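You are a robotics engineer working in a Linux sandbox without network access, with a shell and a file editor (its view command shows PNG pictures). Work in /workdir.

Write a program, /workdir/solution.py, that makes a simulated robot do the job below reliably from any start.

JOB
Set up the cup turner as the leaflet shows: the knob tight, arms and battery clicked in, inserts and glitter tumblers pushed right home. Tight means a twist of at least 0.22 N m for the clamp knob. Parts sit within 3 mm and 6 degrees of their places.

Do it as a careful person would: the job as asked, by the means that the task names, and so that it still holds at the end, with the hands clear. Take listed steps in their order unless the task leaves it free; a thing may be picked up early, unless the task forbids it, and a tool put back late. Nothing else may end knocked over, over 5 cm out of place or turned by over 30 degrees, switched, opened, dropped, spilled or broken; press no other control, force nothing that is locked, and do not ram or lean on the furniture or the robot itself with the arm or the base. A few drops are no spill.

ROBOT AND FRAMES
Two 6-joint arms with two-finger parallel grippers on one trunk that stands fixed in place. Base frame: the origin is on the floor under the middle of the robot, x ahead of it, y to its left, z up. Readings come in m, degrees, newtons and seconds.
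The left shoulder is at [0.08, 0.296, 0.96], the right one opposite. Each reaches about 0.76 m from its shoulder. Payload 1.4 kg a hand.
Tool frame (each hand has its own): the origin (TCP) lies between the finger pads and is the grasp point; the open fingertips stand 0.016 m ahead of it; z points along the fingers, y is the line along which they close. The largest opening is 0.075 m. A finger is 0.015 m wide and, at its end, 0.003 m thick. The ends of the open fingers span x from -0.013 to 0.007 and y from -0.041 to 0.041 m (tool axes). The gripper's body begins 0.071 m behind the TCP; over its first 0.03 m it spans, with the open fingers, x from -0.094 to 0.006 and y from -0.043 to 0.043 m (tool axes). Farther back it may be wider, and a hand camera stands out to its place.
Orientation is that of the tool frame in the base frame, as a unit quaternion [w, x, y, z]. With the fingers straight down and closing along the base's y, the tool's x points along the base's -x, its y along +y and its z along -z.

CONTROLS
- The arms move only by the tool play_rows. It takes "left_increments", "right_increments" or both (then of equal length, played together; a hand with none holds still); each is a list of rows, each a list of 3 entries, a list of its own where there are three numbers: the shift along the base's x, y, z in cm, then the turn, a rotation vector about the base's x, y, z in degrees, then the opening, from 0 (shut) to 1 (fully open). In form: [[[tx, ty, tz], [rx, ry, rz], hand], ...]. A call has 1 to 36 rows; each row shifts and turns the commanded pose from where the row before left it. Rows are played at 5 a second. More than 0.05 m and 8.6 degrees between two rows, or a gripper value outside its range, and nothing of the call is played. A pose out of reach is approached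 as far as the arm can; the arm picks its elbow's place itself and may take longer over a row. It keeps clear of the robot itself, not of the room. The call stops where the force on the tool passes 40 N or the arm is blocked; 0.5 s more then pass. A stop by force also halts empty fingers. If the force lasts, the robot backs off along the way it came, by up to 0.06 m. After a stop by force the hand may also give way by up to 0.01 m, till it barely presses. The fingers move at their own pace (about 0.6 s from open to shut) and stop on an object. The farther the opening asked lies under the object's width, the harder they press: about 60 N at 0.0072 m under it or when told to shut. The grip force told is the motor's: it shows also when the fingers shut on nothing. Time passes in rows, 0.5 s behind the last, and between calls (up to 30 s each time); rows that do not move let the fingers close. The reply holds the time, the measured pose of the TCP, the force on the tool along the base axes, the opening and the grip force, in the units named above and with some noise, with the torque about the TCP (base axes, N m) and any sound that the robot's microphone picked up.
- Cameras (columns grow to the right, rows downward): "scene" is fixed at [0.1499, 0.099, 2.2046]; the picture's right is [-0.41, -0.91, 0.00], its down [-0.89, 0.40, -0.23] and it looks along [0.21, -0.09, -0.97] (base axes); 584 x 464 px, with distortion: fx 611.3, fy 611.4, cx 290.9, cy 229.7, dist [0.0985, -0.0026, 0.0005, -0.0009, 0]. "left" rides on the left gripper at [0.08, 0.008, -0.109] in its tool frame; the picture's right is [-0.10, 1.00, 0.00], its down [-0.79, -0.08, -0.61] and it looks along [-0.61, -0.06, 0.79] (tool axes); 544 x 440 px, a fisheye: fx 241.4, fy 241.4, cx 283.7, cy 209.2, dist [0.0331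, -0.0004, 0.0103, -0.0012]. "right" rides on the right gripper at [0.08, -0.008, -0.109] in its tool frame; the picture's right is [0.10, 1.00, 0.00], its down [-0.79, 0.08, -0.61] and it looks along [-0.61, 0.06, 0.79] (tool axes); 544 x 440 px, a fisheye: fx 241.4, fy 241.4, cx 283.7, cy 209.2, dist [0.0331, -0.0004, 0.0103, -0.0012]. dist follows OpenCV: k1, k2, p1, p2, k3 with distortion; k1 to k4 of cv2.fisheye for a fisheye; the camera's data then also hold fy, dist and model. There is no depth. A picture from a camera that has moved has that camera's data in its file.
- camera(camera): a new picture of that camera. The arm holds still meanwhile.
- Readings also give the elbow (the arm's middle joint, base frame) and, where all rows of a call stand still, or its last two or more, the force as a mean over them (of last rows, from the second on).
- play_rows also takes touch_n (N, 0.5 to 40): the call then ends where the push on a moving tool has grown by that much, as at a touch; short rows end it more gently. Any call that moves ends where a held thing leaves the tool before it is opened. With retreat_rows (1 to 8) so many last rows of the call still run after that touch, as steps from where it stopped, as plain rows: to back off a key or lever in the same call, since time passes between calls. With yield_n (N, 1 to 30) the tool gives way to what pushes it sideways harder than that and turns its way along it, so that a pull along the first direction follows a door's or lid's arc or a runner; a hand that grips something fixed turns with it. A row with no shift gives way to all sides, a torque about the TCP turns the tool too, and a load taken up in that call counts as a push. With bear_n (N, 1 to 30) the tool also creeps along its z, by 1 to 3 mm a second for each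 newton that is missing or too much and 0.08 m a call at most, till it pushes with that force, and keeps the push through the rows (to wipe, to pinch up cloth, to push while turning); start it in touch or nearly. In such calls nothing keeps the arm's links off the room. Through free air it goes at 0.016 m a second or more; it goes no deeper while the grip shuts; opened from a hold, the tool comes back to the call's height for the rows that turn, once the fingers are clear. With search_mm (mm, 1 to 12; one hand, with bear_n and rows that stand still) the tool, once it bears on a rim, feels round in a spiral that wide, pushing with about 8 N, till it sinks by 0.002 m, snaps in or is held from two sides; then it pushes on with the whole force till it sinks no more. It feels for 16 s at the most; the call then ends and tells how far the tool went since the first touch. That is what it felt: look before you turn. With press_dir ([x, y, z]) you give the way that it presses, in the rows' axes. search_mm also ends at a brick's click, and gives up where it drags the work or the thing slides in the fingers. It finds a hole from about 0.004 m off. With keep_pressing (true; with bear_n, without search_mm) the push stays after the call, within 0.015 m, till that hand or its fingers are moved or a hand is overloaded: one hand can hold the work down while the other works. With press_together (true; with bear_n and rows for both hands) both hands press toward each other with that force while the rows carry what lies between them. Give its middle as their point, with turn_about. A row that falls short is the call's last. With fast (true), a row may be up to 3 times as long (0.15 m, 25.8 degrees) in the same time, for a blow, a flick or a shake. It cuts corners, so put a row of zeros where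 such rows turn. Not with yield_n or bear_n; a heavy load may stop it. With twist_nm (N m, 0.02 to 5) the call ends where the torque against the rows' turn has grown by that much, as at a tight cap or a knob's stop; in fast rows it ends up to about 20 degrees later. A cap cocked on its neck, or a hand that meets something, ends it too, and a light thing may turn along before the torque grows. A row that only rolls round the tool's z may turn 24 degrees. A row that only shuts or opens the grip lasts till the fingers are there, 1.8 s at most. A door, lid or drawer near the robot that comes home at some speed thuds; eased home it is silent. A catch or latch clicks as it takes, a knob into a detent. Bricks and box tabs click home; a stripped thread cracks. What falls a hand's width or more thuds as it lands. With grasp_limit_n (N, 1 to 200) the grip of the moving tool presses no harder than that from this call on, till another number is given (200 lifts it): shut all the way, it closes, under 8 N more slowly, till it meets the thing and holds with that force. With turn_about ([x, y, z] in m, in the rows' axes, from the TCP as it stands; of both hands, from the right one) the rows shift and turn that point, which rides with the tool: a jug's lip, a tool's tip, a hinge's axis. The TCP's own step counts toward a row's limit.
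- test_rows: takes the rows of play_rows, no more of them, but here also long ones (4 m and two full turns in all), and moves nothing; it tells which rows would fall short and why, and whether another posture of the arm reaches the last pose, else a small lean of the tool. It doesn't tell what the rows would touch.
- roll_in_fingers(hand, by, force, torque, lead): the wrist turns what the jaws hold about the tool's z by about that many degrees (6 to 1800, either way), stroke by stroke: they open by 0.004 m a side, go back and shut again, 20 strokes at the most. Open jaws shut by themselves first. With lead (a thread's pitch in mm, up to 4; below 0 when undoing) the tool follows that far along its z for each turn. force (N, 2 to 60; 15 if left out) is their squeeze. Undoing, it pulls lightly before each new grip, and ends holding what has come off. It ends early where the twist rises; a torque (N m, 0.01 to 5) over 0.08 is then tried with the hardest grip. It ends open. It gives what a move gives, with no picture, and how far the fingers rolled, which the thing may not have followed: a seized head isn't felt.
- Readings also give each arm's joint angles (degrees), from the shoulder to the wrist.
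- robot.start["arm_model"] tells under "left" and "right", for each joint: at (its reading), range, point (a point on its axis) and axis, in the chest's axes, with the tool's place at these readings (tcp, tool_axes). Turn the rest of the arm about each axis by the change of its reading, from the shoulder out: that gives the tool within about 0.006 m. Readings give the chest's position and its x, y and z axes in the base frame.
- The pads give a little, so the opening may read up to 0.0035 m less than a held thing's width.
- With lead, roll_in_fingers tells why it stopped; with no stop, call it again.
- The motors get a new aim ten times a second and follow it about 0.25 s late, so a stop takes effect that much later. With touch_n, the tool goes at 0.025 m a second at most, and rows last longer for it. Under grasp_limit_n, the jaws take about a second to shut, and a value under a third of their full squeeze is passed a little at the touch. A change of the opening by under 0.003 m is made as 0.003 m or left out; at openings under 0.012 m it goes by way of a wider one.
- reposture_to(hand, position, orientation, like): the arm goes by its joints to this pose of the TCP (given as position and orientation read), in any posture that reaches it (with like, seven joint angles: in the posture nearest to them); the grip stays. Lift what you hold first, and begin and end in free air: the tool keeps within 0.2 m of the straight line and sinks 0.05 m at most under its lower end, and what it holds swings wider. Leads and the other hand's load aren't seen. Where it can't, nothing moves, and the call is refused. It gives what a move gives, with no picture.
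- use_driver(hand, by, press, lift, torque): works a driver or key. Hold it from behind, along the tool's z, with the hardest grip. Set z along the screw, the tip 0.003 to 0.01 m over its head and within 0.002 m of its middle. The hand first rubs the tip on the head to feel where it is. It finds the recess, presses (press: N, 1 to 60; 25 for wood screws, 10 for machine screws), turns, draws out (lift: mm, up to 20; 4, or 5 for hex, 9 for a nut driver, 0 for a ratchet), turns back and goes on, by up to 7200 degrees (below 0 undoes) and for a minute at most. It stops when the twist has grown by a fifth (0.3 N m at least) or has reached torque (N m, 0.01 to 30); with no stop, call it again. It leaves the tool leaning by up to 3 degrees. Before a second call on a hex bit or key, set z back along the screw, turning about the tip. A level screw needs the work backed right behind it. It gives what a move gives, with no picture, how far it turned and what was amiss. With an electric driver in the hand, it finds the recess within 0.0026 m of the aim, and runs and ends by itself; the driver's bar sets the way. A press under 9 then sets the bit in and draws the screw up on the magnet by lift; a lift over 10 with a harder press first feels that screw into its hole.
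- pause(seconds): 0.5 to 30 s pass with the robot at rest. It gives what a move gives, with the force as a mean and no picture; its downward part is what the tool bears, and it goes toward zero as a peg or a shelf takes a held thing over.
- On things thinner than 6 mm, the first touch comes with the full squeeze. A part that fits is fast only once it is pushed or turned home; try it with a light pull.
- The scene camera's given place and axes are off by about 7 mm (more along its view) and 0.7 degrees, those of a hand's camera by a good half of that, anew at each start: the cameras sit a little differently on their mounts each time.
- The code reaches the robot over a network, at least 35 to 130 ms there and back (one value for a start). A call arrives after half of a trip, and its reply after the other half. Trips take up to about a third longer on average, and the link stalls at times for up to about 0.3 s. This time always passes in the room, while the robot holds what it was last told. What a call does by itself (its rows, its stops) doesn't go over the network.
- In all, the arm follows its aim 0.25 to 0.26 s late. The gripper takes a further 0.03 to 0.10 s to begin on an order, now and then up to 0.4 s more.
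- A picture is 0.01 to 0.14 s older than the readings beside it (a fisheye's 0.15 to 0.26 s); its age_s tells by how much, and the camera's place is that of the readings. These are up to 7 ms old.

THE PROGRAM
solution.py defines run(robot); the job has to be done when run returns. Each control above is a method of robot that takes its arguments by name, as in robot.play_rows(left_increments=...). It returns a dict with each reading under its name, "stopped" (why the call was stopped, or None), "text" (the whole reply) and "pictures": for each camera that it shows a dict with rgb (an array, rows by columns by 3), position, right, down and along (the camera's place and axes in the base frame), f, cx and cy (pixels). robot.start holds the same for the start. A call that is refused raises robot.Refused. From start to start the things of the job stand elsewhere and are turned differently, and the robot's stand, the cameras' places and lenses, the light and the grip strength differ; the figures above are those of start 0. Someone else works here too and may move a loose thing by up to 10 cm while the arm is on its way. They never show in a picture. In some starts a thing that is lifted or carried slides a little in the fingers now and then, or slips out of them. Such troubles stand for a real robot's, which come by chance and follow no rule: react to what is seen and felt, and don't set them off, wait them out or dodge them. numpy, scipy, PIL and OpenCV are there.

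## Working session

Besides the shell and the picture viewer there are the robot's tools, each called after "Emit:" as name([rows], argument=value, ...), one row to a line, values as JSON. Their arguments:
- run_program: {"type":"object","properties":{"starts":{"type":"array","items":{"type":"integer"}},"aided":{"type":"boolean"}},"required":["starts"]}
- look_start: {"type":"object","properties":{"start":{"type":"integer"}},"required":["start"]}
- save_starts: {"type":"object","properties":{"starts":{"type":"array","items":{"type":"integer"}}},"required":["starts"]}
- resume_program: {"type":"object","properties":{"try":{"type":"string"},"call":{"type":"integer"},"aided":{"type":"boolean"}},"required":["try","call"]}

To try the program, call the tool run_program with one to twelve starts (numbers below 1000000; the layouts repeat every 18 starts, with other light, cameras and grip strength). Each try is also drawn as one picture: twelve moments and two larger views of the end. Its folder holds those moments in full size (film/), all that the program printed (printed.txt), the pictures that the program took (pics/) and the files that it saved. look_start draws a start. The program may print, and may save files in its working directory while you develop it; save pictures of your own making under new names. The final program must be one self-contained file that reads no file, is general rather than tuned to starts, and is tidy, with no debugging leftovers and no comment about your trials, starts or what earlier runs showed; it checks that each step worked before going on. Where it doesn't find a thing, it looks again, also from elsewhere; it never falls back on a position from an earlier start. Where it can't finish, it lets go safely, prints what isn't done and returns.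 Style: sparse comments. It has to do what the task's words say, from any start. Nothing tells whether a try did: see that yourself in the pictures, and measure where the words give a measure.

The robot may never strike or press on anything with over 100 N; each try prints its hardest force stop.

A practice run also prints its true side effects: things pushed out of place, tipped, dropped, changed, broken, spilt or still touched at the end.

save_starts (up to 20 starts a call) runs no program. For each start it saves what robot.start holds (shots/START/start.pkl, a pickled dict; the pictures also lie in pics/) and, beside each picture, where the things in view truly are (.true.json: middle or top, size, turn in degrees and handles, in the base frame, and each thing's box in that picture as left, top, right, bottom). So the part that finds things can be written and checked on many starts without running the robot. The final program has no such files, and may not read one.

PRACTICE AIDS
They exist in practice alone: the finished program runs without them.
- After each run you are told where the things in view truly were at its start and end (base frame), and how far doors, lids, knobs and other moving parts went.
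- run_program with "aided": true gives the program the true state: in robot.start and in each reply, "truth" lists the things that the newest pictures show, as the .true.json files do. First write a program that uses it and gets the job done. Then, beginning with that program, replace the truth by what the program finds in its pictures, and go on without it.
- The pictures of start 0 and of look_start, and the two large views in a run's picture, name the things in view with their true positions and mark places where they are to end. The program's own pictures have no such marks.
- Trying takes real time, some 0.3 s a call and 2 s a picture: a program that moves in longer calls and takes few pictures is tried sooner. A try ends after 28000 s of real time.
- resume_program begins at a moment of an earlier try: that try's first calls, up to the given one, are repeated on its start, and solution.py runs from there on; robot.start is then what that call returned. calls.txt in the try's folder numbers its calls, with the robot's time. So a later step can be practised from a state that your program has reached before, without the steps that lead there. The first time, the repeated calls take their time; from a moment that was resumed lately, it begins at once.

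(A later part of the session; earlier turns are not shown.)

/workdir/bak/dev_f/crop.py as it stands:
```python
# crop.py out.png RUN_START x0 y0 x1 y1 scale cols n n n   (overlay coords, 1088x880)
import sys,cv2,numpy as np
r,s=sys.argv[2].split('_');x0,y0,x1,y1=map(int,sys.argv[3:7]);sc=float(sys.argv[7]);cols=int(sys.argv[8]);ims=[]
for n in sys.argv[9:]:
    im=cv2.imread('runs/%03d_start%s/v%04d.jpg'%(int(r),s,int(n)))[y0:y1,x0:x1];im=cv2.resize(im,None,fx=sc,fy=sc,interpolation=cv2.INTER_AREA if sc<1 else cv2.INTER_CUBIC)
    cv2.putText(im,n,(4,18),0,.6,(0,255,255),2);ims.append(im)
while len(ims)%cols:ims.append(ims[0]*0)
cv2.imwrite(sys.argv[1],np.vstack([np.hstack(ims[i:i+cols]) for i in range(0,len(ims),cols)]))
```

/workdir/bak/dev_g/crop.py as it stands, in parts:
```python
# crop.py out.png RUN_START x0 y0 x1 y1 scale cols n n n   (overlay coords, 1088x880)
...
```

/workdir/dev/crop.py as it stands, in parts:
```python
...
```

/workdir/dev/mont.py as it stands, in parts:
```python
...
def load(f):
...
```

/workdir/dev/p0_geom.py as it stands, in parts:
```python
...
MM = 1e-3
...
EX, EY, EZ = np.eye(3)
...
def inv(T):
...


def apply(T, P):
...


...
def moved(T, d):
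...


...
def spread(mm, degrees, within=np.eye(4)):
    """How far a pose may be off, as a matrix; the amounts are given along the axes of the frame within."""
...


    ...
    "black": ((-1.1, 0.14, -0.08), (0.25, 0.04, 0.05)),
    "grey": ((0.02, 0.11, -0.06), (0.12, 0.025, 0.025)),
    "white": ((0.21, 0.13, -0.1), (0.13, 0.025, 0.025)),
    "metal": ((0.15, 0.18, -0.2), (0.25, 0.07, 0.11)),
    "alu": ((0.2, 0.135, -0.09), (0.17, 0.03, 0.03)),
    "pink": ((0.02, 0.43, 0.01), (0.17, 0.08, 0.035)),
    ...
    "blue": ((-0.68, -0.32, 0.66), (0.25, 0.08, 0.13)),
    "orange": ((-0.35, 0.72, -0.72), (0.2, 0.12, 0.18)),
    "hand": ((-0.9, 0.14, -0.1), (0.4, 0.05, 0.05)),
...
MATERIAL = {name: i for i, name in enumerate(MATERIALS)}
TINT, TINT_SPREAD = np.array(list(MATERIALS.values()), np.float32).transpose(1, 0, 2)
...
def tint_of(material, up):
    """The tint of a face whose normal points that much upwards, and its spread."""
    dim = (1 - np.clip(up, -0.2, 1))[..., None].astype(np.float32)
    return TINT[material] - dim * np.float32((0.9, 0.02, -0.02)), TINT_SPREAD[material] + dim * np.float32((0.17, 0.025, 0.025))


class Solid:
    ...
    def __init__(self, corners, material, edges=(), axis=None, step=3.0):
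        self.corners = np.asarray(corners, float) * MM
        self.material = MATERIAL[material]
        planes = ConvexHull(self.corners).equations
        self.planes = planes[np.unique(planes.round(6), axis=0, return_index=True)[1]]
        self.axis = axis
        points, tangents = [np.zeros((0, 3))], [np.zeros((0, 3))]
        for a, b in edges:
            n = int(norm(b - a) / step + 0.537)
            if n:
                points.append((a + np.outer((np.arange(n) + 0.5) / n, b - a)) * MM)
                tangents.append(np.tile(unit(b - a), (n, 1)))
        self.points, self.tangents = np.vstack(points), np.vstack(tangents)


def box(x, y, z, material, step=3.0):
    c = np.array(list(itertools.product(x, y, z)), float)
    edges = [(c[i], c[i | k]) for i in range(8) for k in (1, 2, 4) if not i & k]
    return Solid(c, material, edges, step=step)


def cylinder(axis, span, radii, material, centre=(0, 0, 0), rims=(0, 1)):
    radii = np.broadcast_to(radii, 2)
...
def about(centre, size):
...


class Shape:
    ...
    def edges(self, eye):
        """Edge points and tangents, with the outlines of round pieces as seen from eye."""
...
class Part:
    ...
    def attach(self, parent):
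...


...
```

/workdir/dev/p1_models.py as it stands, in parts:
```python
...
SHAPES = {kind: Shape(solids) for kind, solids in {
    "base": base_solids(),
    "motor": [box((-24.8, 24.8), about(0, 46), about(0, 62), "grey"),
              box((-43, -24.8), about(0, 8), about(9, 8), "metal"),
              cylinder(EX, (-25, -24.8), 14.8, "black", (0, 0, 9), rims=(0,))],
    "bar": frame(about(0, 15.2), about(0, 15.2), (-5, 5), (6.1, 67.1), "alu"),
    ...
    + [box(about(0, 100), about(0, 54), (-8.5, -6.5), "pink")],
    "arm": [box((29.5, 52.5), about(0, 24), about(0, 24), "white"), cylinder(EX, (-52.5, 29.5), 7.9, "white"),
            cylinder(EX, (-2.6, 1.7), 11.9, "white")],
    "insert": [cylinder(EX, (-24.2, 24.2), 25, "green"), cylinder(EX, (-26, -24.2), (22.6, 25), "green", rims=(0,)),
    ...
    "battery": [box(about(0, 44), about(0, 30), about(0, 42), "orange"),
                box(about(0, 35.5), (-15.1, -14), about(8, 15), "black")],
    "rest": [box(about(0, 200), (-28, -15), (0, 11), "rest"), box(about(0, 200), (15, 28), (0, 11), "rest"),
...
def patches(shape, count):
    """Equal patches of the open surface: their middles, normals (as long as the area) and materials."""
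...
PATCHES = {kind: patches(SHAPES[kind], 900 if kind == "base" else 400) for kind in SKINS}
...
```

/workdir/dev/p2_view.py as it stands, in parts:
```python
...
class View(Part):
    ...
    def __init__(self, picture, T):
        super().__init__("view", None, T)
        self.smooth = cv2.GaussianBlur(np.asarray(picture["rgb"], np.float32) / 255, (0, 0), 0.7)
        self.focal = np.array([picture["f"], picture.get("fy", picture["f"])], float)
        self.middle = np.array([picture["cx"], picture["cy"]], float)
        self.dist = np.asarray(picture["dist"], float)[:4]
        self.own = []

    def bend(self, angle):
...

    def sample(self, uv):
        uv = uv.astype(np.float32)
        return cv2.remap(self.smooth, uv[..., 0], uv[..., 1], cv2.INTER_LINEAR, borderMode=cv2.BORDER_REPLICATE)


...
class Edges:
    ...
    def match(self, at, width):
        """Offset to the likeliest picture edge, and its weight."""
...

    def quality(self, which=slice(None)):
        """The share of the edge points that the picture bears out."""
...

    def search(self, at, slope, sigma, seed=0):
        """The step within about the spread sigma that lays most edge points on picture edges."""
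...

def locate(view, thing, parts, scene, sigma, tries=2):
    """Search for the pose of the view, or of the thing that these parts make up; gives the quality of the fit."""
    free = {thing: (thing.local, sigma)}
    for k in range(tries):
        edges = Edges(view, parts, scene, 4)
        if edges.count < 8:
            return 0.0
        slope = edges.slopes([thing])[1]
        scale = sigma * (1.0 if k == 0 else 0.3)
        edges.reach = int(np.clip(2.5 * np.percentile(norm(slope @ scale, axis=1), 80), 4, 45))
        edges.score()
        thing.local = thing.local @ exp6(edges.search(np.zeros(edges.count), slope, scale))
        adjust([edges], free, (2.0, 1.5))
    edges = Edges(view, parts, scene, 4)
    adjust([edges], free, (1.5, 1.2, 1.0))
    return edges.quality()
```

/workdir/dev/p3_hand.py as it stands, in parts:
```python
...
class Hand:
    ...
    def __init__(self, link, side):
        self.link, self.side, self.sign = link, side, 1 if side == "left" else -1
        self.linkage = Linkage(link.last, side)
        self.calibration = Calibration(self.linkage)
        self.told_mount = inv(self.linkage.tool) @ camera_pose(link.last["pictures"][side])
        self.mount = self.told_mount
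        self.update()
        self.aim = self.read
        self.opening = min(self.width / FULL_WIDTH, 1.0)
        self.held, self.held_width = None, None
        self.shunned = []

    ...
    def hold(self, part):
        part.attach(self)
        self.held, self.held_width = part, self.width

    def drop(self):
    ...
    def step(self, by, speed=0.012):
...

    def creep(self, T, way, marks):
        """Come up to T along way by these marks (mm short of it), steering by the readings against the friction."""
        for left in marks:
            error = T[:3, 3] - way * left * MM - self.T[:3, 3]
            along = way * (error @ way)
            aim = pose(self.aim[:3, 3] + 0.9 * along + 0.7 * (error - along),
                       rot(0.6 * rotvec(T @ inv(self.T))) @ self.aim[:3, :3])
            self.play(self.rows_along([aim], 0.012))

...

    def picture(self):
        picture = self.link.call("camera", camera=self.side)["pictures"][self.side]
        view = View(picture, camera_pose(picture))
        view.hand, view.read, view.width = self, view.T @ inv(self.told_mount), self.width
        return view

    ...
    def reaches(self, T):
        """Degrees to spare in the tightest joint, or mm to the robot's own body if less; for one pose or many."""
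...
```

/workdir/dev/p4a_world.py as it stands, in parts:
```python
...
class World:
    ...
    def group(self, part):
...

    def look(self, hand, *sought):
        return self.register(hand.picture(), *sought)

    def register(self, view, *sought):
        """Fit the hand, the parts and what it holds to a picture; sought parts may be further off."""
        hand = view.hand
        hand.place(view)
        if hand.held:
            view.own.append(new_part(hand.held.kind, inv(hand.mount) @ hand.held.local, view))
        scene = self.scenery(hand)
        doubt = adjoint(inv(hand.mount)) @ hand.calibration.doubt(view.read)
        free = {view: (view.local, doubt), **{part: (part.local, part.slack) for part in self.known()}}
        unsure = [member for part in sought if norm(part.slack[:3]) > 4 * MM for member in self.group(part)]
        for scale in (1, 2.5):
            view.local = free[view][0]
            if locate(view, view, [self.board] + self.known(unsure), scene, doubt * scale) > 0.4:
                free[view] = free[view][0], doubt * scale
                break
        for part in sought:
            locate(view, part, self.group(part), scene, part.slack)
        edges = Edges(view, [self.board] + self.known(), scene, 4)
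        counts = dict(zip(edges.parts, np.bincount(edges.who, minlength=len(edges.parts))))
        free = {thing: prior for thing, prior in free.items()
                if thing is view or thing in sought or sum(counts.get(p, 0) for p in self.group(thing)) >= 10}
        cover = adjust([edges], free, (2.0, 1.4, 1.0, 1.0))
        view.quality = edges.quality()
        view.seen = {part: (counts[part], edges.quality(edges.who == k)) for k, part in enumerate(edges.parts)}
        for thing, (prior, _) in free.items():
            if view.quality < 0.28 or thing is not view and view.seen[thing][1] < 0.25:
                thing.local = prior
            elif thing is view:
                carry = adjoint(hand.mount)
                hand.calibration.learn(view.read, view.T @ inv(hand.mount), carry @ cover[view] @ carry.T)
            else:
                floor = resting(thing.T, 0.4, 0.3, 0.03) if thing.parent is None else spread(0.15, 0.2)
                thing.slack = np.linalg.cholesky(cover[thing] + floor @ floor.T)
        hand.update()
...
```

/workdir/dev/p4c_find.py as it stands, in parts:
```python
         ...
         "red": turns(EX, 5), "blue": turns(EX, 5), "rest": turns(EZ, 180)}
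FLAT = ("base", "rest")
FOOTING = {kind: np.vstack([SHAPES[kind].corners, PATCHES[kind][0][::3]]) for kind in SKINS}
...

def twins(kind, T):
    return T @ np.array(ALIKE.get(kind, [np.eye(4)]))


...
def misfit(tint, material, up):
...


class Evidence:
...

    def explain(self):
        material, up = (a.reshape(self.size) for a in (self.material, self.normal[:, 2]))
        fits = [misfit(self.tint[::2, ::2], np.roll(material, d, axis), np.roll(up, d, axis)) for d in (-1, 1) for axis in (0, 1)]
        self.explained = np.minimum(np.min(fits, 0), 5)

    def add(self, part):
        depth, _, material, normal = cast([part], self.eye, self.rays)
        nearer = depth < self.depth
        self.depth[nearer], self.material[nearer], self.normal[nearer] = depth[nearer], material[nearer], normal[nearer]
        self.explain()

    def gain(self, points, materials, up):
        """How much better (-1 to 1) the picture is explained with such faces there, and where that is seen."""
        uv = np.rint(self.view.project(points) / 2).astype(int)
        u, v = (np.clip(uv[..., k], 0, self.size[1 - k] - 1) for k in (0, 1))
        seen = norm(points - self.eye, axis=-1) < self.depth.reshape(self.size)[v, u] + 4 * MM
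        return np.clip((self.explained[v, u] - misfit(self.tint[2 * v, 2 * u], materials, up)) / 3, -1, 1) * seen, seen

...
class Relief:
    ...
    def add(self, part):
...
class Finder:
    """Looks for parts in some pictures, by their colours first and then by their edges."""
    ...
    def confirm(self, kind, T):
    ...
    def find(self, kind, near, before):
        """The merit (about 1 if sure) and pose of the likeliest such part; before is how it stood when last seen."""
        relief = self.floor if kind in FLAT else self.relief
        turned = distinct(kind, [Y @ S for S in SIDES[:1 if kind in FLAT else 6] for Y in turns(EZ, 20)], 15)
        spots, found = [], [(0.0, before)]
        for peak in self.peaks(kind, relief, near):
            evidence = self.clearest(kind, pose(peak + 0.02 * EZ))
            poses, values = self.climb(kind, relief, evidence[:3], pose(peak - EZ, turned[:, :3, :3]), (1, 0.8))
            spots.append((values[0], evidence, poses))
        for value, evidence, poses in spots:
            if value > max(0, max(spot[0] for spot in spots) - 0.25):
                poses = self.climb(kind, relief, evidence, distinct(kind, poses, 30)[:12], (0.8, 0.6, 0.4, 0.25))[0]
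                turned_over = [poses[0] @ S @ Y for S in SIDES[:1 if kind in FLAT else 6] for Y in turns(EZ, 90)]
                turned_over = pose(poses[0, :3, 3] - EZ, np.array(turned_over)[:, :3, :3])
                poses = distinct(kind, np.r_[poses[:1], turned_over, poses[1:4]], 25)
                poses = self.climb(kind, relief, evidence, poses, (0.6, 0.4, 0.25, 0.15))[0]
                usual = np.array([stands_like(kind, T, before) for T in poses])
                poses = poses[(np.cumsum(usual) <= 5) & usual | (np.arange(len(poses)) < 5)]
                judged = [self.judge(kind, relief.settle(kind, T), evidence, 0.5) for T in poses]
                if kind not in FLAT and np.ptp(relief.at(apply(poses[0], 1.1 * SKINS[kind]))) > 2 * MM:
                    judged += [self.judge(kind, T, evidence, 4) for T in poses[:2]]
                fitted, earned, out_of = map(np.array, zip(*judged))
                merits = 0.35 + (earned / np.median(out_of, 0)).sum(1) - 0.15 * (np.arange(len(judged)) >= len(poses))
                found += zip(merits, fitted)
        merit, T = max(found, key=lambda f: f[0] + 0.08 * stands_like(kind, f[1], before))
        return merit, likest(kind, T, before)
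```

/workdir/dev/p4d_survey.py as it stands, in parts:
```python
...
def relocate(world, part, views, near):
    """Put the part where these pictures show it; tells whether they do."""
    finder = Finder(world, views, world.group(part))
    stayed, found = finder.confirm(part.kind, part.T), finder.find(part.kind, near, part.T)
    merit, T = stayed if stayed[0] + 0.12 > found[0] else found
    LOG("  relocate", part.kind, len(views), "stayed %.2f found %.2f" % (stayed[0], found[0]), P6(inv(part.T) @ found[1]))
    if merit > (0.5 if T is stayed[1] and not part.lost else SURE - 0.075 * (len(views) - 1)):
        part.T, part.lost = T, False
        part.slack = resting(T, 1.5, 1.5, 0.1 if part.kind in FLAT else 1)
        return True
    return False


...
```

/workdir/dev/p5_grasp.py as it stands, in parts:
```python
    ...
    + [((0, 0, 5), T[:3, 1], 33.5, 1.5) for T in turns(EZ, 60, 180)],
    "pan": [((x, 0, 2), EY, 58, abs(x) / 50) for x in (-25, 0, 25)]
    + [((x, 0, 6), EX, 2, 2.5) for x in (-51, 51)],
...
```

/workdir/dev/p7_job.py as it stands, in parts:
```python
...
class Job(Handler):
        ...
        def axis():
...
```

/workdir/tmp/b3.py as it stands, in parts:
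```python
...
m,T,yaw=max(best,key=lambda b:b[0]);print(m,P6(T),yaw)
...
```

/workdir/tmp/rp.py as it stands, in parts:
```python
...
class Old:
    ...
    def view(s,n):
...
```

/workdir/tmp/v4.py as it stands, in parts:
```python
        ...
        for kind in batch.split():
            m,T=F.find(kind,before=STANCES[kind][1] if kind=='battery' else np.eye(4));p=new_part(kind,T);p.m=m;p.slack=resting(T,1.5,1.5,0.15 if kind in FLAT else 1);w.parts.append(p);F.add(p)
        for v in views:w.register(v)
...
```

```bash
cd /workdir; python3 dev/show.py 29_210 60 200 2 | sed "s/{'head pan, tilt': [^]]*]//" | cut -c1-250 | grep -v "^ *push" | head -60; python3 dev/show.py 29_210 125 400 -1 | cut -c1-900 | tail -8; grep -h "fell from" runs/02[0-9]*/log.txt | sort | uniq -c
```

```text
 #60 t105 play l 5 [523.4 161.9 888.8] F [ 0.4 0.7 -3.4] w45.8 g53
 look #61 left q0.66 corr [-0.1 0.3 0.6|-0.1 -0.0 0.1]
 sought base q0.69 moved [-0.1 0.3 0.0|0.0 0.0 -0.0] err [-5.6 -4.8 0.6] y-92.0 t0
 held q0.60 moved [-0.3 -0.1 0.4|-0.1 -0.2 -0.3] true(base) [ 54.6 69.9 123. ] err [-1. 1.8 1.2] t83
 #62 t107 play l 4 [524. 160.4 867. ] F [-1.6 0.8 -1.1] w45.8 g53
 look #63 left q0.63 corr [-0.2 0.3 -0.0|-0.0 -0.0 -0.1]
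 sought base q0.67 moved [-0.1 -0.2 0.0|0.0 0.0 -0.0] err [-5.7 -5.1 0.6] y-92.0 t0
 held q0.59 moved [-0.3 -0.0 0.5|0.1 -0.3 -0.0] true(base) [ 55.6 70. 102. ] err [-1.2 0.5 0.9] t83
 #64 t109 play l 1 [524.1 160.5 861.4] F [ 5.9 -0.8 -1.1] w45.8 g53
 #65 t110 play l 1 [524.3 159.8 859.4] F [ 0.3 0.3 -0.7] w45.8 g53
 #66 t110 play l 1 [524.3 160. 855. ] F [ 6.3 -1.9 -0.7] w45.8 g52
 look #67 left q0.65 corr [-0.5 -0.2 -0.6|0.0 -0.1 0.0]
 sought base q0.67 moved [-0.1 0.1 -0.0|0.0 0.0 0.0] err [-5.7 -4.9 0.6] y-92.0 t0
 held q0.60 moved [-0.1 -0.0 0.0|0.0 0.0 -0.0] true(base) [55.6 69. 89. ] err [-0.5 0.6 2.8] t83
 #68 t112 play l 1 [524.5 159.8 852.4] F [ 0.9 -0.8 -1.6] w45.8 g53
 #69 t113 play l 1 [524.3 159.3 849.2] F [ 9.2 -2.9 -1.9] w45.8 g53
 #70 t113 play l 1 [523.3 160.4 848.8] F [-3.6 0.5 -1.7] w45.8 g53
 #71 t114 play l 1 [524.5 160.1 849.6] F [-5.1 0.9 -2.7] w45.8 g53
71 LINED left motor [0.3 -0.1 1.9|-0.2 -0.0 -0.2] t14/y-1
 #72 t116 play l 5 [523.9 159.2 842.9] F [ 6.3 -2.2 3.6] w45.8 g53
 stage (6, 2, 5) [1.4 0.6 15.8|-6.2 6.0 0.1]
 #73 t117 play l 5 [527.6 164.6 841.2] F [-7.5 0.3 -1.7] w45.8 g53
 stage (6, -6, 5) [4.7 5.9 14.2|-6.9 6.8 0.4]
 #74 t119 play l 5 [525.3 162.1 836.6] F [ 4.7 -2.2 -1.3] w45.8 g53
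 stage (3, -6, 5) [3.2 4.1 9.4|-4.0 4.5 -0.0]
 #75 t120 play l 5 [522.2 159.4 832.8] F [ 3.7 -2.1 -2.3] w45.8 g53
 stage (0, -5, 6) [1.3 2.1 5.5|-1.0 0.8 -0.1]
 #76 t122 play l 3 [521.7 157.5 832.1] F [ 5.2 -1.3 -3.2] w45.8 g53
 stage (0, -2.5, 8) [0.9 0.2 4.8|-0.7 0.5 -0.2]
 #77 t123 play l 3 [520.8 156.7 831.1] F [ 4.9 -1.8 -2.4] w45.8 g53
 stage (0, 0, 9) [0.2 -0.6 3.8|-0.4 0.1 -0.1]
 #78 t124 play l 1 [520.5 156.6 830.2] F [ 0.9 0.4 -1.1] w45.8 g53
 #79 t125 play l 3 [520. 156.6 829.1] F [-2.5 1.9 -0.4] w45.8 g53
 #80 t126 play l 1 [520.4 157.4 828.9] F [-4.1 1.9 2. ] w45.8 g53
 #81 t127 play l 3 [519.8 156.4 827.9] F [2.7 0. 6.9] w45.8 g53
 #82 t128 play l 3 [520.7 156.8 829.9] F [-4. 1.8 -1.6] w45.8 g53
 look #83 left q0.64 corr [0.7 0.2 0.8|0.0 0.1 -0.1]
 sought base q0.66 moved [0.1 -0.4 -0.0|-0.0 0.0 -0.0] err [-5.6 -5.4 0.6] y-92.0 t0
 held q0.52 moved [-0.3 0.2 -0.0|-0.1 0.3 0.3] true(base) [54.7 66.9 64. ] err [-2.1 1.4 0.6] t89
83 SLID left motor travel 3.8 offsets 1.6 0.8 0.6
 #84 t130 play l 1 [521.2 156.9 830.3] F [ 0.3 -0.7 -1. ] w56.8 g0
 #85 t131 play l 6 [522.6 155.9 880.3] F [ 0.9 0.1 -1.8] w56.8 g0
 look #86 left q0.65 corr [0.1 0.2 0.5|-0.0 -0.0 -0.0]
 sought base q0.66 moved [0.0 -0.0 0.0|0.0 0.0 -0.0] err [-5.6 -5.4 0.6] y-92.0 t0
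 sought motor q0.65 moved [-0.6 0.1 -2.3|-0.3 0.3 -0.3] true(base) [53.7 66.9 63. ] err [-1.1 1.3 -0.3] t90
86 SITS left motor 148 0.65 offsets -0.3 0.7 0.5 True False
86 HOME left motor
86 TIME left motor 131.2
86 PLAN motor 5.9 [('right', 't40/y-2', '[-6.4 0.0 19.7|0.0 140.0 0.0]', (0.008), 0)]
 #88 t136 play l 13 [268.1 484.3 997.5] F [1.9 1.7 2.5] w56.8 g0
 #90 t139 play r 14 [ 523.4 -102.5 856.1] F [-8.3 -2.4 -0.6] w62.1 g0
 look #91 right q0.63 corr [0.2 0.3 -1.0|-0.2 0.5 -0.1]
 sought motor q0.69 moved [1.5 0.0 0.5|0.0 0.1 0.8] err [-6.7 -5.4 0.2] y-3.0 t90
 relocate motor 1 stayed 1.55 found 1.62 [0.2 0.1 -0.1|0.1 -0.1 0.1]
 #92 t144 play r 3 [ 524.2 -100.5 845. ] F [-0.3 -0.8 1.1] w62.1 g0
 #93 t145 play r 3 [ 523.5 -100.4 829.8] F [ 1.3 -0.2 0.3] w62.1 g0
 #94 t146 play r 1 [ 523.2 -100.3 820.2] F [-0.6 0.6 0.9] w62.1 g0
 look #95 right q0.60 corr [-0.1 -1.1 -0.5|0.1 0.0 -0.0]
 sought motor q0.67 moved [-0.1 0.1 0.2|-0.0 -0.0 -0.3] err [-6.9 -5.7 0.5] y-3.0 t90
 #96 t147 play r 1 [522.6 -98.8 812.3] F [1.3 0.4 1.7] w62.1 g0
125 TIME right motor 220.1
127 TRUTH end [457.0 92.0 748.0|0.0 0.0 -2.0] base [ 0. 0. 59.] y0 t0; motor [54. 67. 63.] y0 t90; pan [ 65. 387. 8.] y-95 t8; insert [-69. 252. 30.] y-1 t90; tumbler [ 32. -306. 35.] y-1 t90; motor [ 73. -173. 23.] y-92 t90; pan [ 12. -408. 8.] y-93 t0; insert [ -79. -304. 30.] y-1 t90; tumbler [ 42. 250. 35.] y-1 t90; bar [-118. 20. 5.] y-1 t0; arm [-57. 146. 12.] y-1 t90; arm [ -64. -198. 12.] y-1 t90; knob [-153. -87. 10.] y76 t0; pack [ 143. -384. 15.] y104 t90; rest [ -3. 251. 5.] y-1 t0; rest [ -13. -306. 5.] y-1 t0
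127 END cpu 152 calls 128
      1 TROUBLE battery the battery fell from the right hand
      1 TROUBLE right motor the motor fell from the right hand
```

```bash
cd /workdir; python3 dev/show.py 29_210 97 126 2 | sed "s/{'head pan, tilt': [^]]*]//" | cut -c1-330 | grep -v "^ *push"; cat tmp/dry.py; cat dev/truth.py
```

```text
 #97 t148 play r 1 [522.3 -98.6 808.2] F [2.4 0.5 1. ] w62.1 g0
 #98 t149 play r 1 [522.2 -98.4 806.6] F [-0.3 -0.4 0.9] w62.1 g0
 #99 t150 play r 1 [522.4 -99.7 805.5] F [ 0.9 0.5 -0.2] w45.8 g53
99 GRIP motor 45.8 of 46.0 [0.9 0.1 0.5|0.1 -0.0 0.2]
 #100 t152 play r 5 [ 520.9 -101. 852.4] F [-0.5 -1. -4. ] w45.8 g53
 look #101 right q0.61 corr [1.1 0.4 1.1|-0.0 0.2 -0.0]
 held q0.72 moved [-1.0 0.3 0.6|0.1 -0.3 0.3] err [-6.5 -5.8 0.3] y-3.0 t89
101 CORNER [ 1 -1 0] 60
 #103 t156 play r 14 [515.6 37.8 898.2] F [-4. -3.5 -0.3] w0.0 g40 stopped in row 12 (right hand): the held thing left the tool
103 TROUBLE right motor the motor fell from the right hand
 #104 t157 play r 1 [515.2 36.8 896.5] F [ 1.6 2.3 -0.1] w12.0 g0
 #105 t159 play r 6 [515.6 35.8 933.5] F [-0.9 -0.4 -1.6] w12.0 g0
 #108 t162 play r 8 [423.2 45.4 929.8] F [6.5 4.1 0.9] w75.0 g0
 look #109 right q0.68 corr [0.0 -2.1 0.5|0.6 0.3 0.2]
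 sought base q0.66 moved [-0.9 0.7 -0.0|-0.1 -0.0 0.1] err [-6. -4.6 1.1] y-92.0 t0
 relocate base 1 stayed 1.36 found 1.38 [0.3 0.6 -0.8|0.0 -0.1 -0.1]
 #112 t167 play r 6 [434. -5.5 947.7] F [4.3 3.2 0.8] w75.0 g0
 look #113 right q0.67 corr [-0.2 1.2 -0.7|-0.5 -0.1 -0.6]
 relocate motor 1 stayed -0.48 found 1.59 [-9.3 -122.0 -37.0|83.9 -15.4 -7.3]
113 TROUBLE right motor there is no way to take the motor
 #116 t185 play r 6 [422.3 45.7 931.8] F [3.7 3.2 0.7] w75.0 g0
 look #117 right q0.67 corr [0.5 -1.8 -0.2|0.6 0.1 0.2]
 sought base q0.64 moved [-0.1 0.4 -0.0|-0.0 -0.0 0.1] err [-6. -4.4 1.2] y-92.0 t0
 relocate base 1 stayed 1.34 found 1.41 [0.4 0.8 -0.9|0.1 -0.1 -0.0]
117 TROUBLE right motor there is no way to take the motor
 #120 t203 play r 1 [420.4 47.7 931. ] F [1. 2. 1.2] w75.0 g0
 look #121 right q0.68 corr [-0.0 0.3 -0.0|-0.1 -0.0 -0.1]
 sought base q0.66 moved [0.0 -0.2 0.0|-0.0 0.0 -0.1] err [-6. -4.5 1.2] y-92.0 t0
 relocate base 1 stayed 1.34 found 1.35 [0.4 0.7 -0.8|0.1 -0.1 -0.0]
121 TROUBLE right motor there is no way to take the motor
121 SKIP right motor
 #124 t220 play r 1 [420.2 47.6 930.7] F [-0.5 -0.2 -0.3] w75.0 g0
 look #125 right q0.69 corr [-0.1 0.3 -0.0|-0.1 -0.0 -0.0]
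 sought base q0.67 moved [0.0 -0.1 0.0|0.0 0.0 0.0] err [-5.9 -4.6 1.3] y-92.0 t0
 relocate base 1 stayed 1.36 found 1.39 [0.4 0.8 -0.9|0.1 -0.1 -0.0]
125 TIME right motor 220.1
exec(open('/workdir/dev/load.py').read())
last=[]
def LOG(*a):last[:]=a
def P6(T):return ''
pl=None
for i in list(map(int,sys.argv[1:])) or range(18):
    w=fake_world(i);t0=time.time();out=[]
    if pl is None:pl=Planner(w)
    pl.world=w
    for it in range(12):
        path,off=plan_base(w)
        if not path:break
        if off:
            ghosts=[new_part('base',T) for T in path[::4]+path[-1:]]
            try:m=pl.next_move(off[0],pl.stops(off[0],ghosts,True,16));off[0].T=m.place.T;out.append('clear %s %s %s'%(off[0].kind,last[2],(apply(inv(w.board.T),m.place.T[:3,3])*1e3).round()))
            except Trouble as e:out.append(str(e));break
        else:
            m,p=plan_drag(pl,path);w.base.T=p[-1];L=inv(w.board.T)@p[-1];out.append('drag %s %s %d/%d (%.0f,%.0f,%.0f)'%(m.hand.side[0],describe(p[-1]@m.grasp),len(p),len(path),L[0,3]*1e3,L[1,3]*1e3,heading(L[:3,0])))
    print(i,w.base.T[:2,3].round(2),'u%.1f'%unhandiness(w,w.base.T[None,:3,3])[0],'; '.join(out));out=[]
    for seat in seats(w.base):
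        c=[p for p in w.parts if p.kind==seat.kind and p.parent is None]
        part=min(c,key=lambda p:-(inv(w.board.T)@p.T)[1,3]*np.sign(seat.local[1,3]))
        try:
            pl.next_move(part,seat.places());mv=last[3];cost=float(last[2])
            out.append('%s %s %s %.0f'%(seat.kind[:3],''.join(m[0][0] for m in mv),mv[-1][1].split('/')[0],cost-5*len(mv)))
        except Trouble:out.append(seat.kind.upper()+' FAIL')
        part.parent=w.base;part.local=seat.local;seat.part=part
        try:
            if seat.kind=='knob':h,g,sp=plan_turning(w,seat.T@shift(z=7.5)@turn(EZ,i*7));out[-1]+=' T(%s %s %d)'%(h.side[0],describe(g),sp)
            if seat.kind in AXLE:
                t1=time.time();h,T,H=plan_press(w,seat,apply(part.T,(part.shape.corners[:,0].min(),0,0))+0.014*EZ*(seat.kind=='insert'),0.003);out[-1]+=' P(%s %s %s %d)'%(h.side[0],describe(T),describe(H),apply(inv(w.base.T)@H,(0,0,.016))[1]*1e3-seat.local[1,3]*1e3)
            if seat.kind=='battery':h,T=plan_top_press(w,part,apply(part.T,(0,0,.021)));out[-1]+=' P(%s %s)'%(h.side[0],describe(T))
        except Trouble as e:out[-1]+=' PFAIL'
    print('    ','|'.join(out),'%.0fs'%(time.time()-t0),flush=True)

def truth_list(things):
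    """(kind, T) from truth entries; tilted things only roughly."""
    out=[]
    for t in things:
        c=np.array(t['centre']);n=t['name'];Y=turn(EZ,t['yaw']+90)
        if n=='turner base':out.append(('base',pose([c[0],c[1],0.748])@Y))
        elif n=='work board':out.append(('board',pose([c[0],c[1],0.748])@Y))
        elif n=='cup rest':out.append(('rest',pose([c[0],c[1],0.748])@Y))
        elif n=='turner motor':out.append(('motor',pose(c)@Y@shift(9.1)))
        elif n=='turner arm':out.append(('arm',pose(c)@Y))
        elif n=='cup insert':out.append(('insert',pose(c)@Y))
        elif n=='glitter tumbler':out.append(('blue' if c[1]>0.1 else 'red',pose(c)@Y))
        elif n=='clamp bar':out.append(('bar',pose(c)@Y))
        elif n=='drip pan':out.append(('pan',pose(c)@Y))
        elif n=='clamp knob':out.append(('knob',pose(c)@Y@turn(EY,t['tilt'])))
        elif n=='battery pack':out.append(('battery',pose(c)@turn(EZ,t['yaw']+BY)@turn(EX,-90)))
    return out
BY=-90
```

```bash
cd /workdir; python3 dev/show.py 29_203 125 150 1 | cut -c1-200; python3 - <<'E'
import re,glob
for f in sorted(glob.glob('runs/02[0-9]_start*/log.txt')):
    n=0
    for l in open(f):
        m=re.search(r'#(\d+)',l)
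        if m:n=int(m[1])
        m=re.match(r'  relocate (\w+) (\d) stayed (\S+) found (\S+) \[(\S+) (\S+) (\S+)\|',l)
        if m and float(m[4])>0.9 and float(m[3])<0.6 and (float(m[5])**2+float(m[6])**2+float(m[7])**2)>100:print(f[5:17],n,l.strip()[:100])
E
```

```text
 look #128 left q0.58 corr [0.6 0.5 0.6|-0.0 0.1 -0.1]
 sought bar q0.72 moved [-0.1 -0.4 0.3|-0.3 0.1 0.1] true(base) [-145. 46. 5.] err [ 0.2 -1.9 -2. ] t0
132 GRIP bar 27.3 of 27.4 [1.0 -2.7 -1.5|0.5 0.4 -0.5]
 look #134 left q0.60 corr [-0.1 -0.5 0.2|0.1 0.0 0.0]
 held q0.37 moved [0.3 0.1 0.1|-2.1 -0.2 0.7] true(base) [-148. 44. 52.] err [ 1.2 -1.9 -2.1] t1
 look #137 left q0.08 corr [0.0 0.0 0.0|0.0 0.0 0.0] base:678/0.06
 sought base q0.06 moved [0.0 0.0 0.0|0.0 0.0 0.0] err [-12.1 0. 1.6] y-90.0 t0
 held q0.48 moved [0.1 1.0 0.1|2.2 0.2 -0.1] true(base) [ 50. 29. 131.] err [14.8 -9.3 19.7] t6
 look #138 left q0.63 corr [1.8 -2.6 3.0|0.3 0.3 -0.0]
 sought base q0.67 moved [1.4 -0.3 0.1|0.1 -0.0 -0.2] err [-10.8 -0.4 1.6] y-90.0 t0
 held q0.51 moved [-0.3 0.3 0.5|0.2 1.1 -0.2] true(base) [ 63. 20. 149.] err [-2.4 2.2 -1.2] t2
 relocate base 1 stayed 1.09 found 1.06 [-0.5 -0.4 -1.9|0.1 0.8 -0.1]
 look #140 left q0.20 corr [0.0 0.0 0.0|0.0 0.0 0.0] base:751/0.17
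 sought base q0.17 moved [0.0 0.0 0.0|0.0 0.0 0.0] err [-10.9 -0.5 1.6] y-90.0 t0
 held q0.49 moved [-0.2 0.0 0.0|0.1 0.3 -0.3] true(base) [ 63. 18. 129.] err [-0.5 2.5 -2. ] t1
 look #141 left q0.65 corr [-0.4 1.2 -1.2|-0.1 -0.1 -0.0]
 sought base q0.68 moved [-0.2 1.0 -0.1|-0.0 -0.0 0.1] err [-11.1 0.5 1.6] y-90.0 t0
 held q0.52 moved [0.1 -0.0 -0.1|-0.2 0.6 0.2] true(base) [ 62. 19. 128.] err [2.1 0.1 0.4] t1
 relocate base 1 stayed 1.08 found 1.10 [-0.5 -0.5 -1.6|-0.1 0.6 -0.0]
 look #145 left q0.65 corr [-0.2 0.4 -0.4|0.0 -0.1 -0.0]
 sought base q0.67 moved [0.0 -0.1 0.0|-0.0 -0.0 0.0] err [-11.1 0.4 1.6] y-90.0 t0
 held q0.54 moved [-0.2 -0.0 0.0|0.3 0.1 -0.2] true(base) [ 62. 19. 117.] err [ 1.2 0.8 -0.2] t2
149 LINED clamp bar [1.4 0.3 1.2|-0.1 -0.2 0.1] t10/y-90
029_start203 750 relocate base 1 stayed 0.40 found 1.57 [-53.9 -194.4 -2.6|0.1 0.0 -169.1]
029_start207 668 relocate pan 1 stayed -0.90 found 1.27 [-39.7 -68.6 14.2|-27.6 5.6 -28.6]
029_start207 721 relocate arm 1 stayed 0.27 found 3.93 [-80.0 2.9 43.0|23.8 -94.9 28.5]
029_start207 724 relocate arm 1 stayed -0.86 found 1.14 [-53.0 -37.0 -63.1|-33.3 93.6 -15.8]
029_start207 734 relocate arm 1 stayed 0.23 found 26.93 [-80.4 2.6 42.9|22.3 -95.1 27.2]
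029_start207 737 relocate arm 1 stayed -0.82 found 0.96 [-53.2 -34.0 -64.4|-19.5 94.6 -24.6]
029_start207 1072 relocate arm 1 stayed 0.48 found 1.51 [-76.3 -2.5 41.0|-1.8 89.7 3.2]
029_start207 1077 relocate arm 1 stayed -0.83 found 0.97 [40.7 -4.4 75.7|0.3 -90.4 -0.2]
029_start210 113 relocate motor 1 stayed -0.48 found 1.59 [-9.3 -122.0 -37.0|83.9 -15.4 -7.3]
029_start213 531 relocate arm 1 stayed -0.88 found 1.08 [42.2 42.6 -0.2|-0.6 -1.2 -18.6]
029_start213 697 relocate base 1 stayed 0.17 found 0.96 [-206.5 35.1 -1.5|-0.2 0.2 90.1]
```

```bash
cd /workdir; cat > tmp/c1.py <<'E'
exec(open('/workdir/tmp/rp.py').read().split("if __name__")[0])
o=Old(29,203)
for n in (134,137,138,140,141,145):print(n,json.load(open(o.pics[n][:-3]+'json')).get('age_s'),json.load(open(o.pics[n][:-3]+'json'))['position'])
E
python3 tmp/c1.py; python3 dev/show.py 29_203 134 146 3 | grep "^ #" | cut -c1-150; python3 dev/crop.py tmp/a.png 29_203 0 0 1088 880 0.65 2 137 138 140 141; cat runs/029_start*/log.txt | grep "^ look" | awk '{print substr($4,2)}' | sort -n | head -30 | tr '\n' ' '
```

```text
134 0.203 [0.2691, 0.159, 0.9072]
137 0.203 [0.4824, 0.1312, 1.012]
138 0.223 [0.4831, 0.1309, 1.0123]
140 0.212 [0.4809, 0.1322, 0.99]
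141 0.23 [0.4804, 0.1326, 0.9887]
145 0.23 [0.4769, 0.1329, 0.9777]
 #136 t203 play l 8 [482.4 35.8 916.6] F [-7.8 4.9 -2.2] M [-0.04, -0.04, 0.03] w27.3 g54 {'head pan, tilt': [2.9, 63.8]}
 #139 t208 play l 3 [483.9 33.5 896.5] F [ 7.3 -4.1 0.8] M [0.04, -0.02, -0.02] w27.3 g54 {'head pan, tilt': [2.9, 63.8]}
 #142 t214 play l 1 [481.4 34.5 889.5] F [11.5 -6.9 0. ] M [0.01, 0.03, 0.02] w27.3 g54 {'head pan, tilt': [2.9, 63.8]}
 #143 t215 play l 1 [481.4 34.2 887. ] F [10.3 -6.3 -0.1] M [0.0, 0.02, 0.0] w27.3 g54 {'head pan, tilt': [2.9, 63.8]}
 #144 t216 play l 1 [482.2 34.1 884.5] F [ 5.3 -2.1 0.3] M [0.0, 0.04, 0.0] w27.3 g54 {'head pan, tilt': [2.9, 63.8]}
 #146 t218 play l 1 [481. 34.7 880.4] F [ 8.5 -5.9 -0.3] M [0.0, 0.06, 0.01] w27.3 g54 {'head pan, tilt': [2.9, 63.8]}
0.08 0.16 0.20 0.21 0.25 0.28 0.31 0.37 0.38 0.38 0.38 0.38 0.38 0.39 0.39 0.39 0.39 0.40 0.40 0.40 0.40 0.40 0.41 0.41 0.41 0.42 0.42 0.42 0.42 0.43 
```

View /workdir/tmp/a.png

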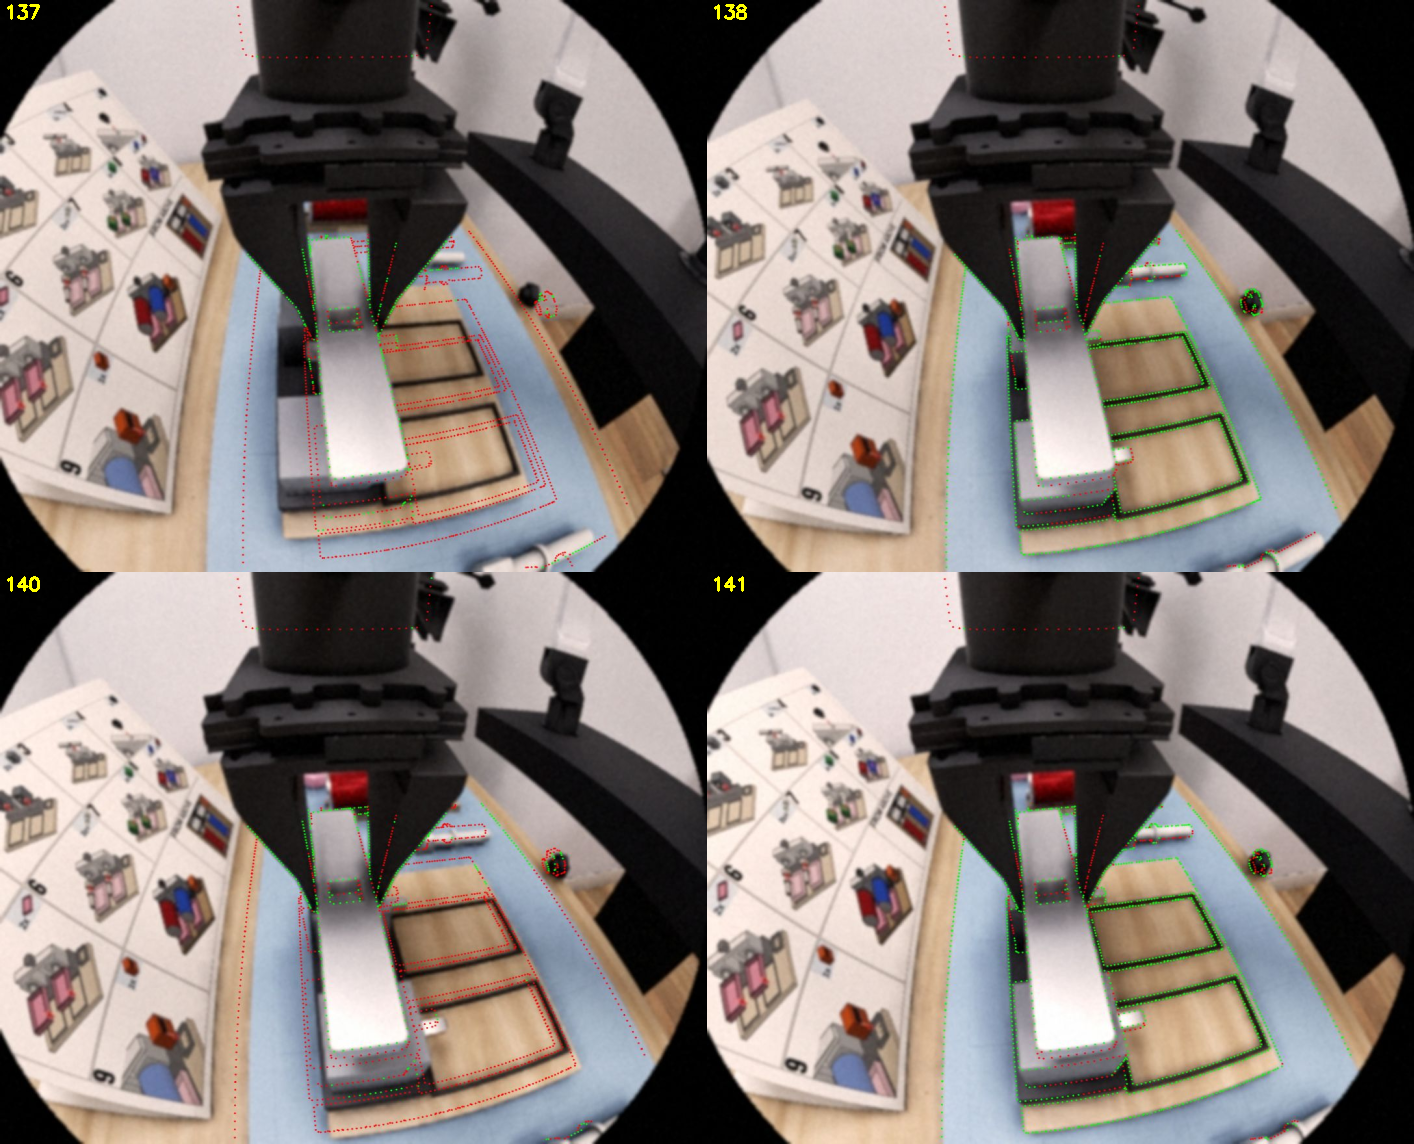

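```bash
cd /workdir; cp -r dev bak/dev_h0; cat > tmp/ed.py <<'E'
import sys
def sub(f,a,b,n=1):
    f='/workdir/dev/'+f;s=open(f).read();assert s.count(a)>=1,(f,a);assert n==0 or s.count(a)==n,(f,a,s.count(a));open(f,'w').write(s.replace(a,b))
E
cat > tmp/e1.py <<'E'
from ed import sub
f='p0_geom.py'
sub(f,"import re\n","import re\nimport time\n")
sub(f,'''    "grey": ((0.02, 0.11, -0.06), (0.12, 0.025, 0.025)),
    "white": ((0.21, 0.13, -0.1), (0.13, 0.025, 0.025)),''','''    "label": ((-0.7, 0.25, -0.22), (0.4, 0.12, 0.15)),
    "grey": ((0.02, 0.12, -0.075), (0.13, 0.03, 0.03)),
    "white": ((0.22, 0.145, -0.125), (0.14, 0.03, 0.035)),''')
sub(f,'"alu": ((0.2, 0.135, -0.09), (0.17, 0.03, 0.03))','"alu": ((0.2, 0.145, -0.11), (0.17, 0.03, 0.035))')
sub(f,'"orange": ((-0.35, 0.72, -0.72), (0.2, 0.12, 0.18))','"orange": ((-0.35, 0.66, -0.68), (0.2, 0.15, 0.18))')
sub(f,'''    return TINT[material] - dim * np.float32((0.9, 0.02, -0.02)), TINT_SPREAD[material] + dim * np.float32((0.17, 0.025, 0.025))''',
'''    return (TINT[material] - np.minimum(dim, 1) ** 2 * np.float32((0.9, 0.03, -0.03)),
            TINT_SPREAD[material] + dim * np.float32((0.17, 0.025, 0.025)))''')
sub(f,'''        self.points, self.tangents = np.vstack(points), np.vstack(tangents)


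def box''','''        self.points, self.tangents = np.vstack(points), np.vstack(tangents)

    def placed(self, T):
        solid = copy.copy(self)
        solid.corners, solid.points, solid.tangents = apply(T, self.corners), apply(T, self.points), self.tangents @ T[:3, :3].T
        solid.planes, solid.axis = self.planes @ inv(T), self.axis and (*apply(T, self.axis[:2]), self.axis[2])
        return solid


def box''')
f='p1_models.py'
sub(f,'''cylinder(EX, (-52.5, 29.5), 7.9, "white"),
            cylinder(EX, (-2.6, 1.7), 11.9, "white")],''','''cylinder(EX, (-51, 29.5), 7.9, "white"),
            cylinder(EX, (-52.5, -51), (6.5, 7.9), "white", rims=()), cylinder(EX, (-2.6, 1.7), 11.9, "white")],''')
sub(f,'about(8, 15), "black")','about(8, 15), "label")')
f='p3_hand.py'
sub(f,'''        part.attach(self)
        self.held, self.held_width = part, self.width
''','''        part.attach(self)
        self.held, self.held_width, self.held_at = part, self.width, part.local
''')
sub(f,"self.held, self.held_width = None, None","self.held, self.held_width, self.held_at = None, None, None")
sub(f,'''    def picture(self):
''','''    def picture(self):
        time.sleep(0.4)  # pictures lag behind the readings
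''')
sub(f,'''    def creep(self''','''    def rise(self, height, speed=0.012):
        """Go straight up, by that much or as far as the arm reaches."""
        heights = np.linspace(0.4, 1, 4) * height
        short = self.reaches(np.array([moved(self.T, h * EZ) for h in heights])) < 0
        self.step(heights[max(np.argmax(np.r_[short, True]) - 1, 0)] * EZ, speed)

    def creep(self''')
f='p2_view.py'
sub(f,'''def locate(view, thing, parts, scene, sigma, tries=2):
    """Search for the pose of the view, or of the thing that these parts make up; gives the quality of the fit."""
    free = {thing: (thing.local, sigma)}
    for k in range(tries):''','''def locate(view, thing, parts, scene, sigma, tries=2, give=1.0):
    """Search for the pose of the view, or of the thing that these parts make up; gives the quality of the fit.
    With a give under 1, the pose is held the closer to where it was in what the picture shows only weakly."""
    free = {thing: (thing.local, sigma * give)}
    for k in range(tries):''')
f='p4a_world.py'
sub(f,'''        return self.register(hand.picture(), *sought)
''','''        view = self.register(hand.picture(), *sought)
        return view if view.quality > 0.33 else self.register(hand.picture(), *sought)
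''')
sub(f,'''        if hand.held:
            rider = view.own[-1]
            fits, before = [], rider.local
            for scale in (1, 4):
                rider.local = before
                fits.append((locate(view, rider, [rider], scene, hand.held.slack * scale), rider.local))
                if fits[0][0] > 0.53:
                    break
            view.held_quality, rider.local = fits[-1] if fits[-1][0] > max(fits[0][0] + 0.09, 0.4) else fits[0]
            hand.held.local = hand.mount @ rider.local
        return view
''','''        if hand.held:
            self.refit_held(hand, view, scene)
        return view

    def refit_held(self, hand, view, scene):
        """Measure how the held part lies in the fingers, and whether it has slid."""
        rider = view.own[-1]

        def fit(mm, degrees):
            rider.local = inv(hand.mount) @ hand.held_at
            sigma = spread((mm, 0.8, mm), (1.5, degrees, 1.5), inv(hand.held_at))
            return locate(view, rider, [rider], scene, sigma, give=0.4), rider.local

        steady = fit(1.3, 2)
        slid = fit(6, 9) if steady[0] < 0.55 else steady
        if slid[0] > max(steady[0] + 0.09, 0.4):
            hand.held_at = hand.mount @ slid[1]
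            steady = fit(1.3, 2)
        view.held_quality, rider.local = steady
        hand.held.local = hand.mount @ rider.local
''')
sub(f,'''        view.seen = {part: (counts[part], edges.quality(edges.who == k)) for k, part in enumerate(edges.parts)}
''','''        view.seen = {part: (counts[part], edges.quality(np.array([p in self.group(part) for p in edges.parts])[edges.who]))
                     for part in edges.parts}
''')
sub(f,"if view.quality < 0.28 or thing is not view and view.seen[thing][1] < 0.25:","if view.quality < 0.28 or thing is not view and view.shows(thing) < 0.25:")
sub('p2_view.py','''    def sample(self, uv):''','''    def shows(self, part):
        """How well the picture bears out a part and what is mounted on it."""
        return self.seen.get(part, (0, 0.0))[1]

    def sample(self, uv):''')
sub('p2_view.py','self.own = []\n','self.own, self.seen = [], {}\n')
f='p4c_find.py'
sub(f,'FLAT = ("base", "rest")','FLAT = ("base", "turner", "rest")')
sub(f,'''def twins(''','''def kind_of(group):
    """The kind of one part, or that of the base with all that is mounted on it."""
    if len(group) == 1:
        return group[0].kind
    shape = Shape([solid.placed(inv(group[0].T) @ part.T) for part in group for solid in part.shape.solids])
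    SHAPES["turner"], PATCHES["turner"], FOOTING["turner"] = shape, patches(shape, 1200), FOOTING["base"]
    return "turner"


def twins(''')
sub(f,"self.explained = np.minimum(np.min(fits, 0), 5)\n","self.explained = np.minimum(np.min(fits, 0), 7)\n        self.open = np.where(np.min(fits, 0) < 0.02, 0, self.depth.reshape(self.size))\n")
sub(f,"< self.depth.reshape(self.size)[v, u] + 4 * MM","< self.open[v, u] + 4 * MM")
sub(f,"(earned / np.median(out_of, 0))","(earned / np.maximum(np.median(out_of, 0), 0.8 * out_of))")
f='p4d_survey.py'
sub(f,'''    finder = Finder(world, views, world.group(part))
    stayed, found = finder.confirm(part.kind, part.T), finder.find(part.kind, near, part.T)''','''    finder, kind = Finder(world, views, world.group(part)), kind_of(world.group(part))
    stayed, found = finder.confirm(kind, part.T), finder.find(kind, near, part.T)''')
sub('p5_grasp.py','"pan": [((x, 0, 2), EY','"pan": [((x, 0, 4.5), EY')
E
cd tmp; python3 e1.py; cd ..; python3 - <<'E'
s=open('/workdir/dev/p4c_find.py').read()
a=s.index('    def explain(self):');b=s.index('    def add(self, part):')
s=s[:a]+'''    def explain(self):
        material, up = (a.reshape(self.size) for a in (self.material, self.normal[:, 2]))
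        shifted = [(np.roll(material, d, axis), np.roll(up, d, axis)) for d in (-1, 1) for axis in (0, 1)]
        self.explained = np.minimum(np.min([misfit(self.tint[::2, ::2], *face) for face in shifted], 0), 7)
        self.open = self.depth.reshape(self.size).copy()
        self.open[np.any([face[0] == MATERIAL["none"] for face in shifted], 0)] = 0

'''+s[b:]
open('/workdir/dev/p4c_find.py','w').write(s)
E
sed -i 's/F.find(kind,before=/F.find(kind,None,before=/' tmp/v4.py; (python3 tmp/a1.py | grep confirm) & (python3 tmp/b3.py); wait; ls tmp/cal*.pkl | wc -l
```

```text
1.430089675157935 [590.3 -250.2 763.2|-58.9 -81.2 83.5] 120
2 [0.82]
6 [0.94]
7 [0.9]
8 [0.81]
9 [0.89]
None q0.57 arm q0.53 confirm 1.43
512 q0.57 arm q0.58 confirm 1.53
516 q0.54 arm q0.41 confirm 1.35
521 q0.65 arm q0.82 confirm 1.70
525 q0.62 arm q0.55 confirm 1.42
529 q0.64 arm q0.54 confirm 1.45
12
```

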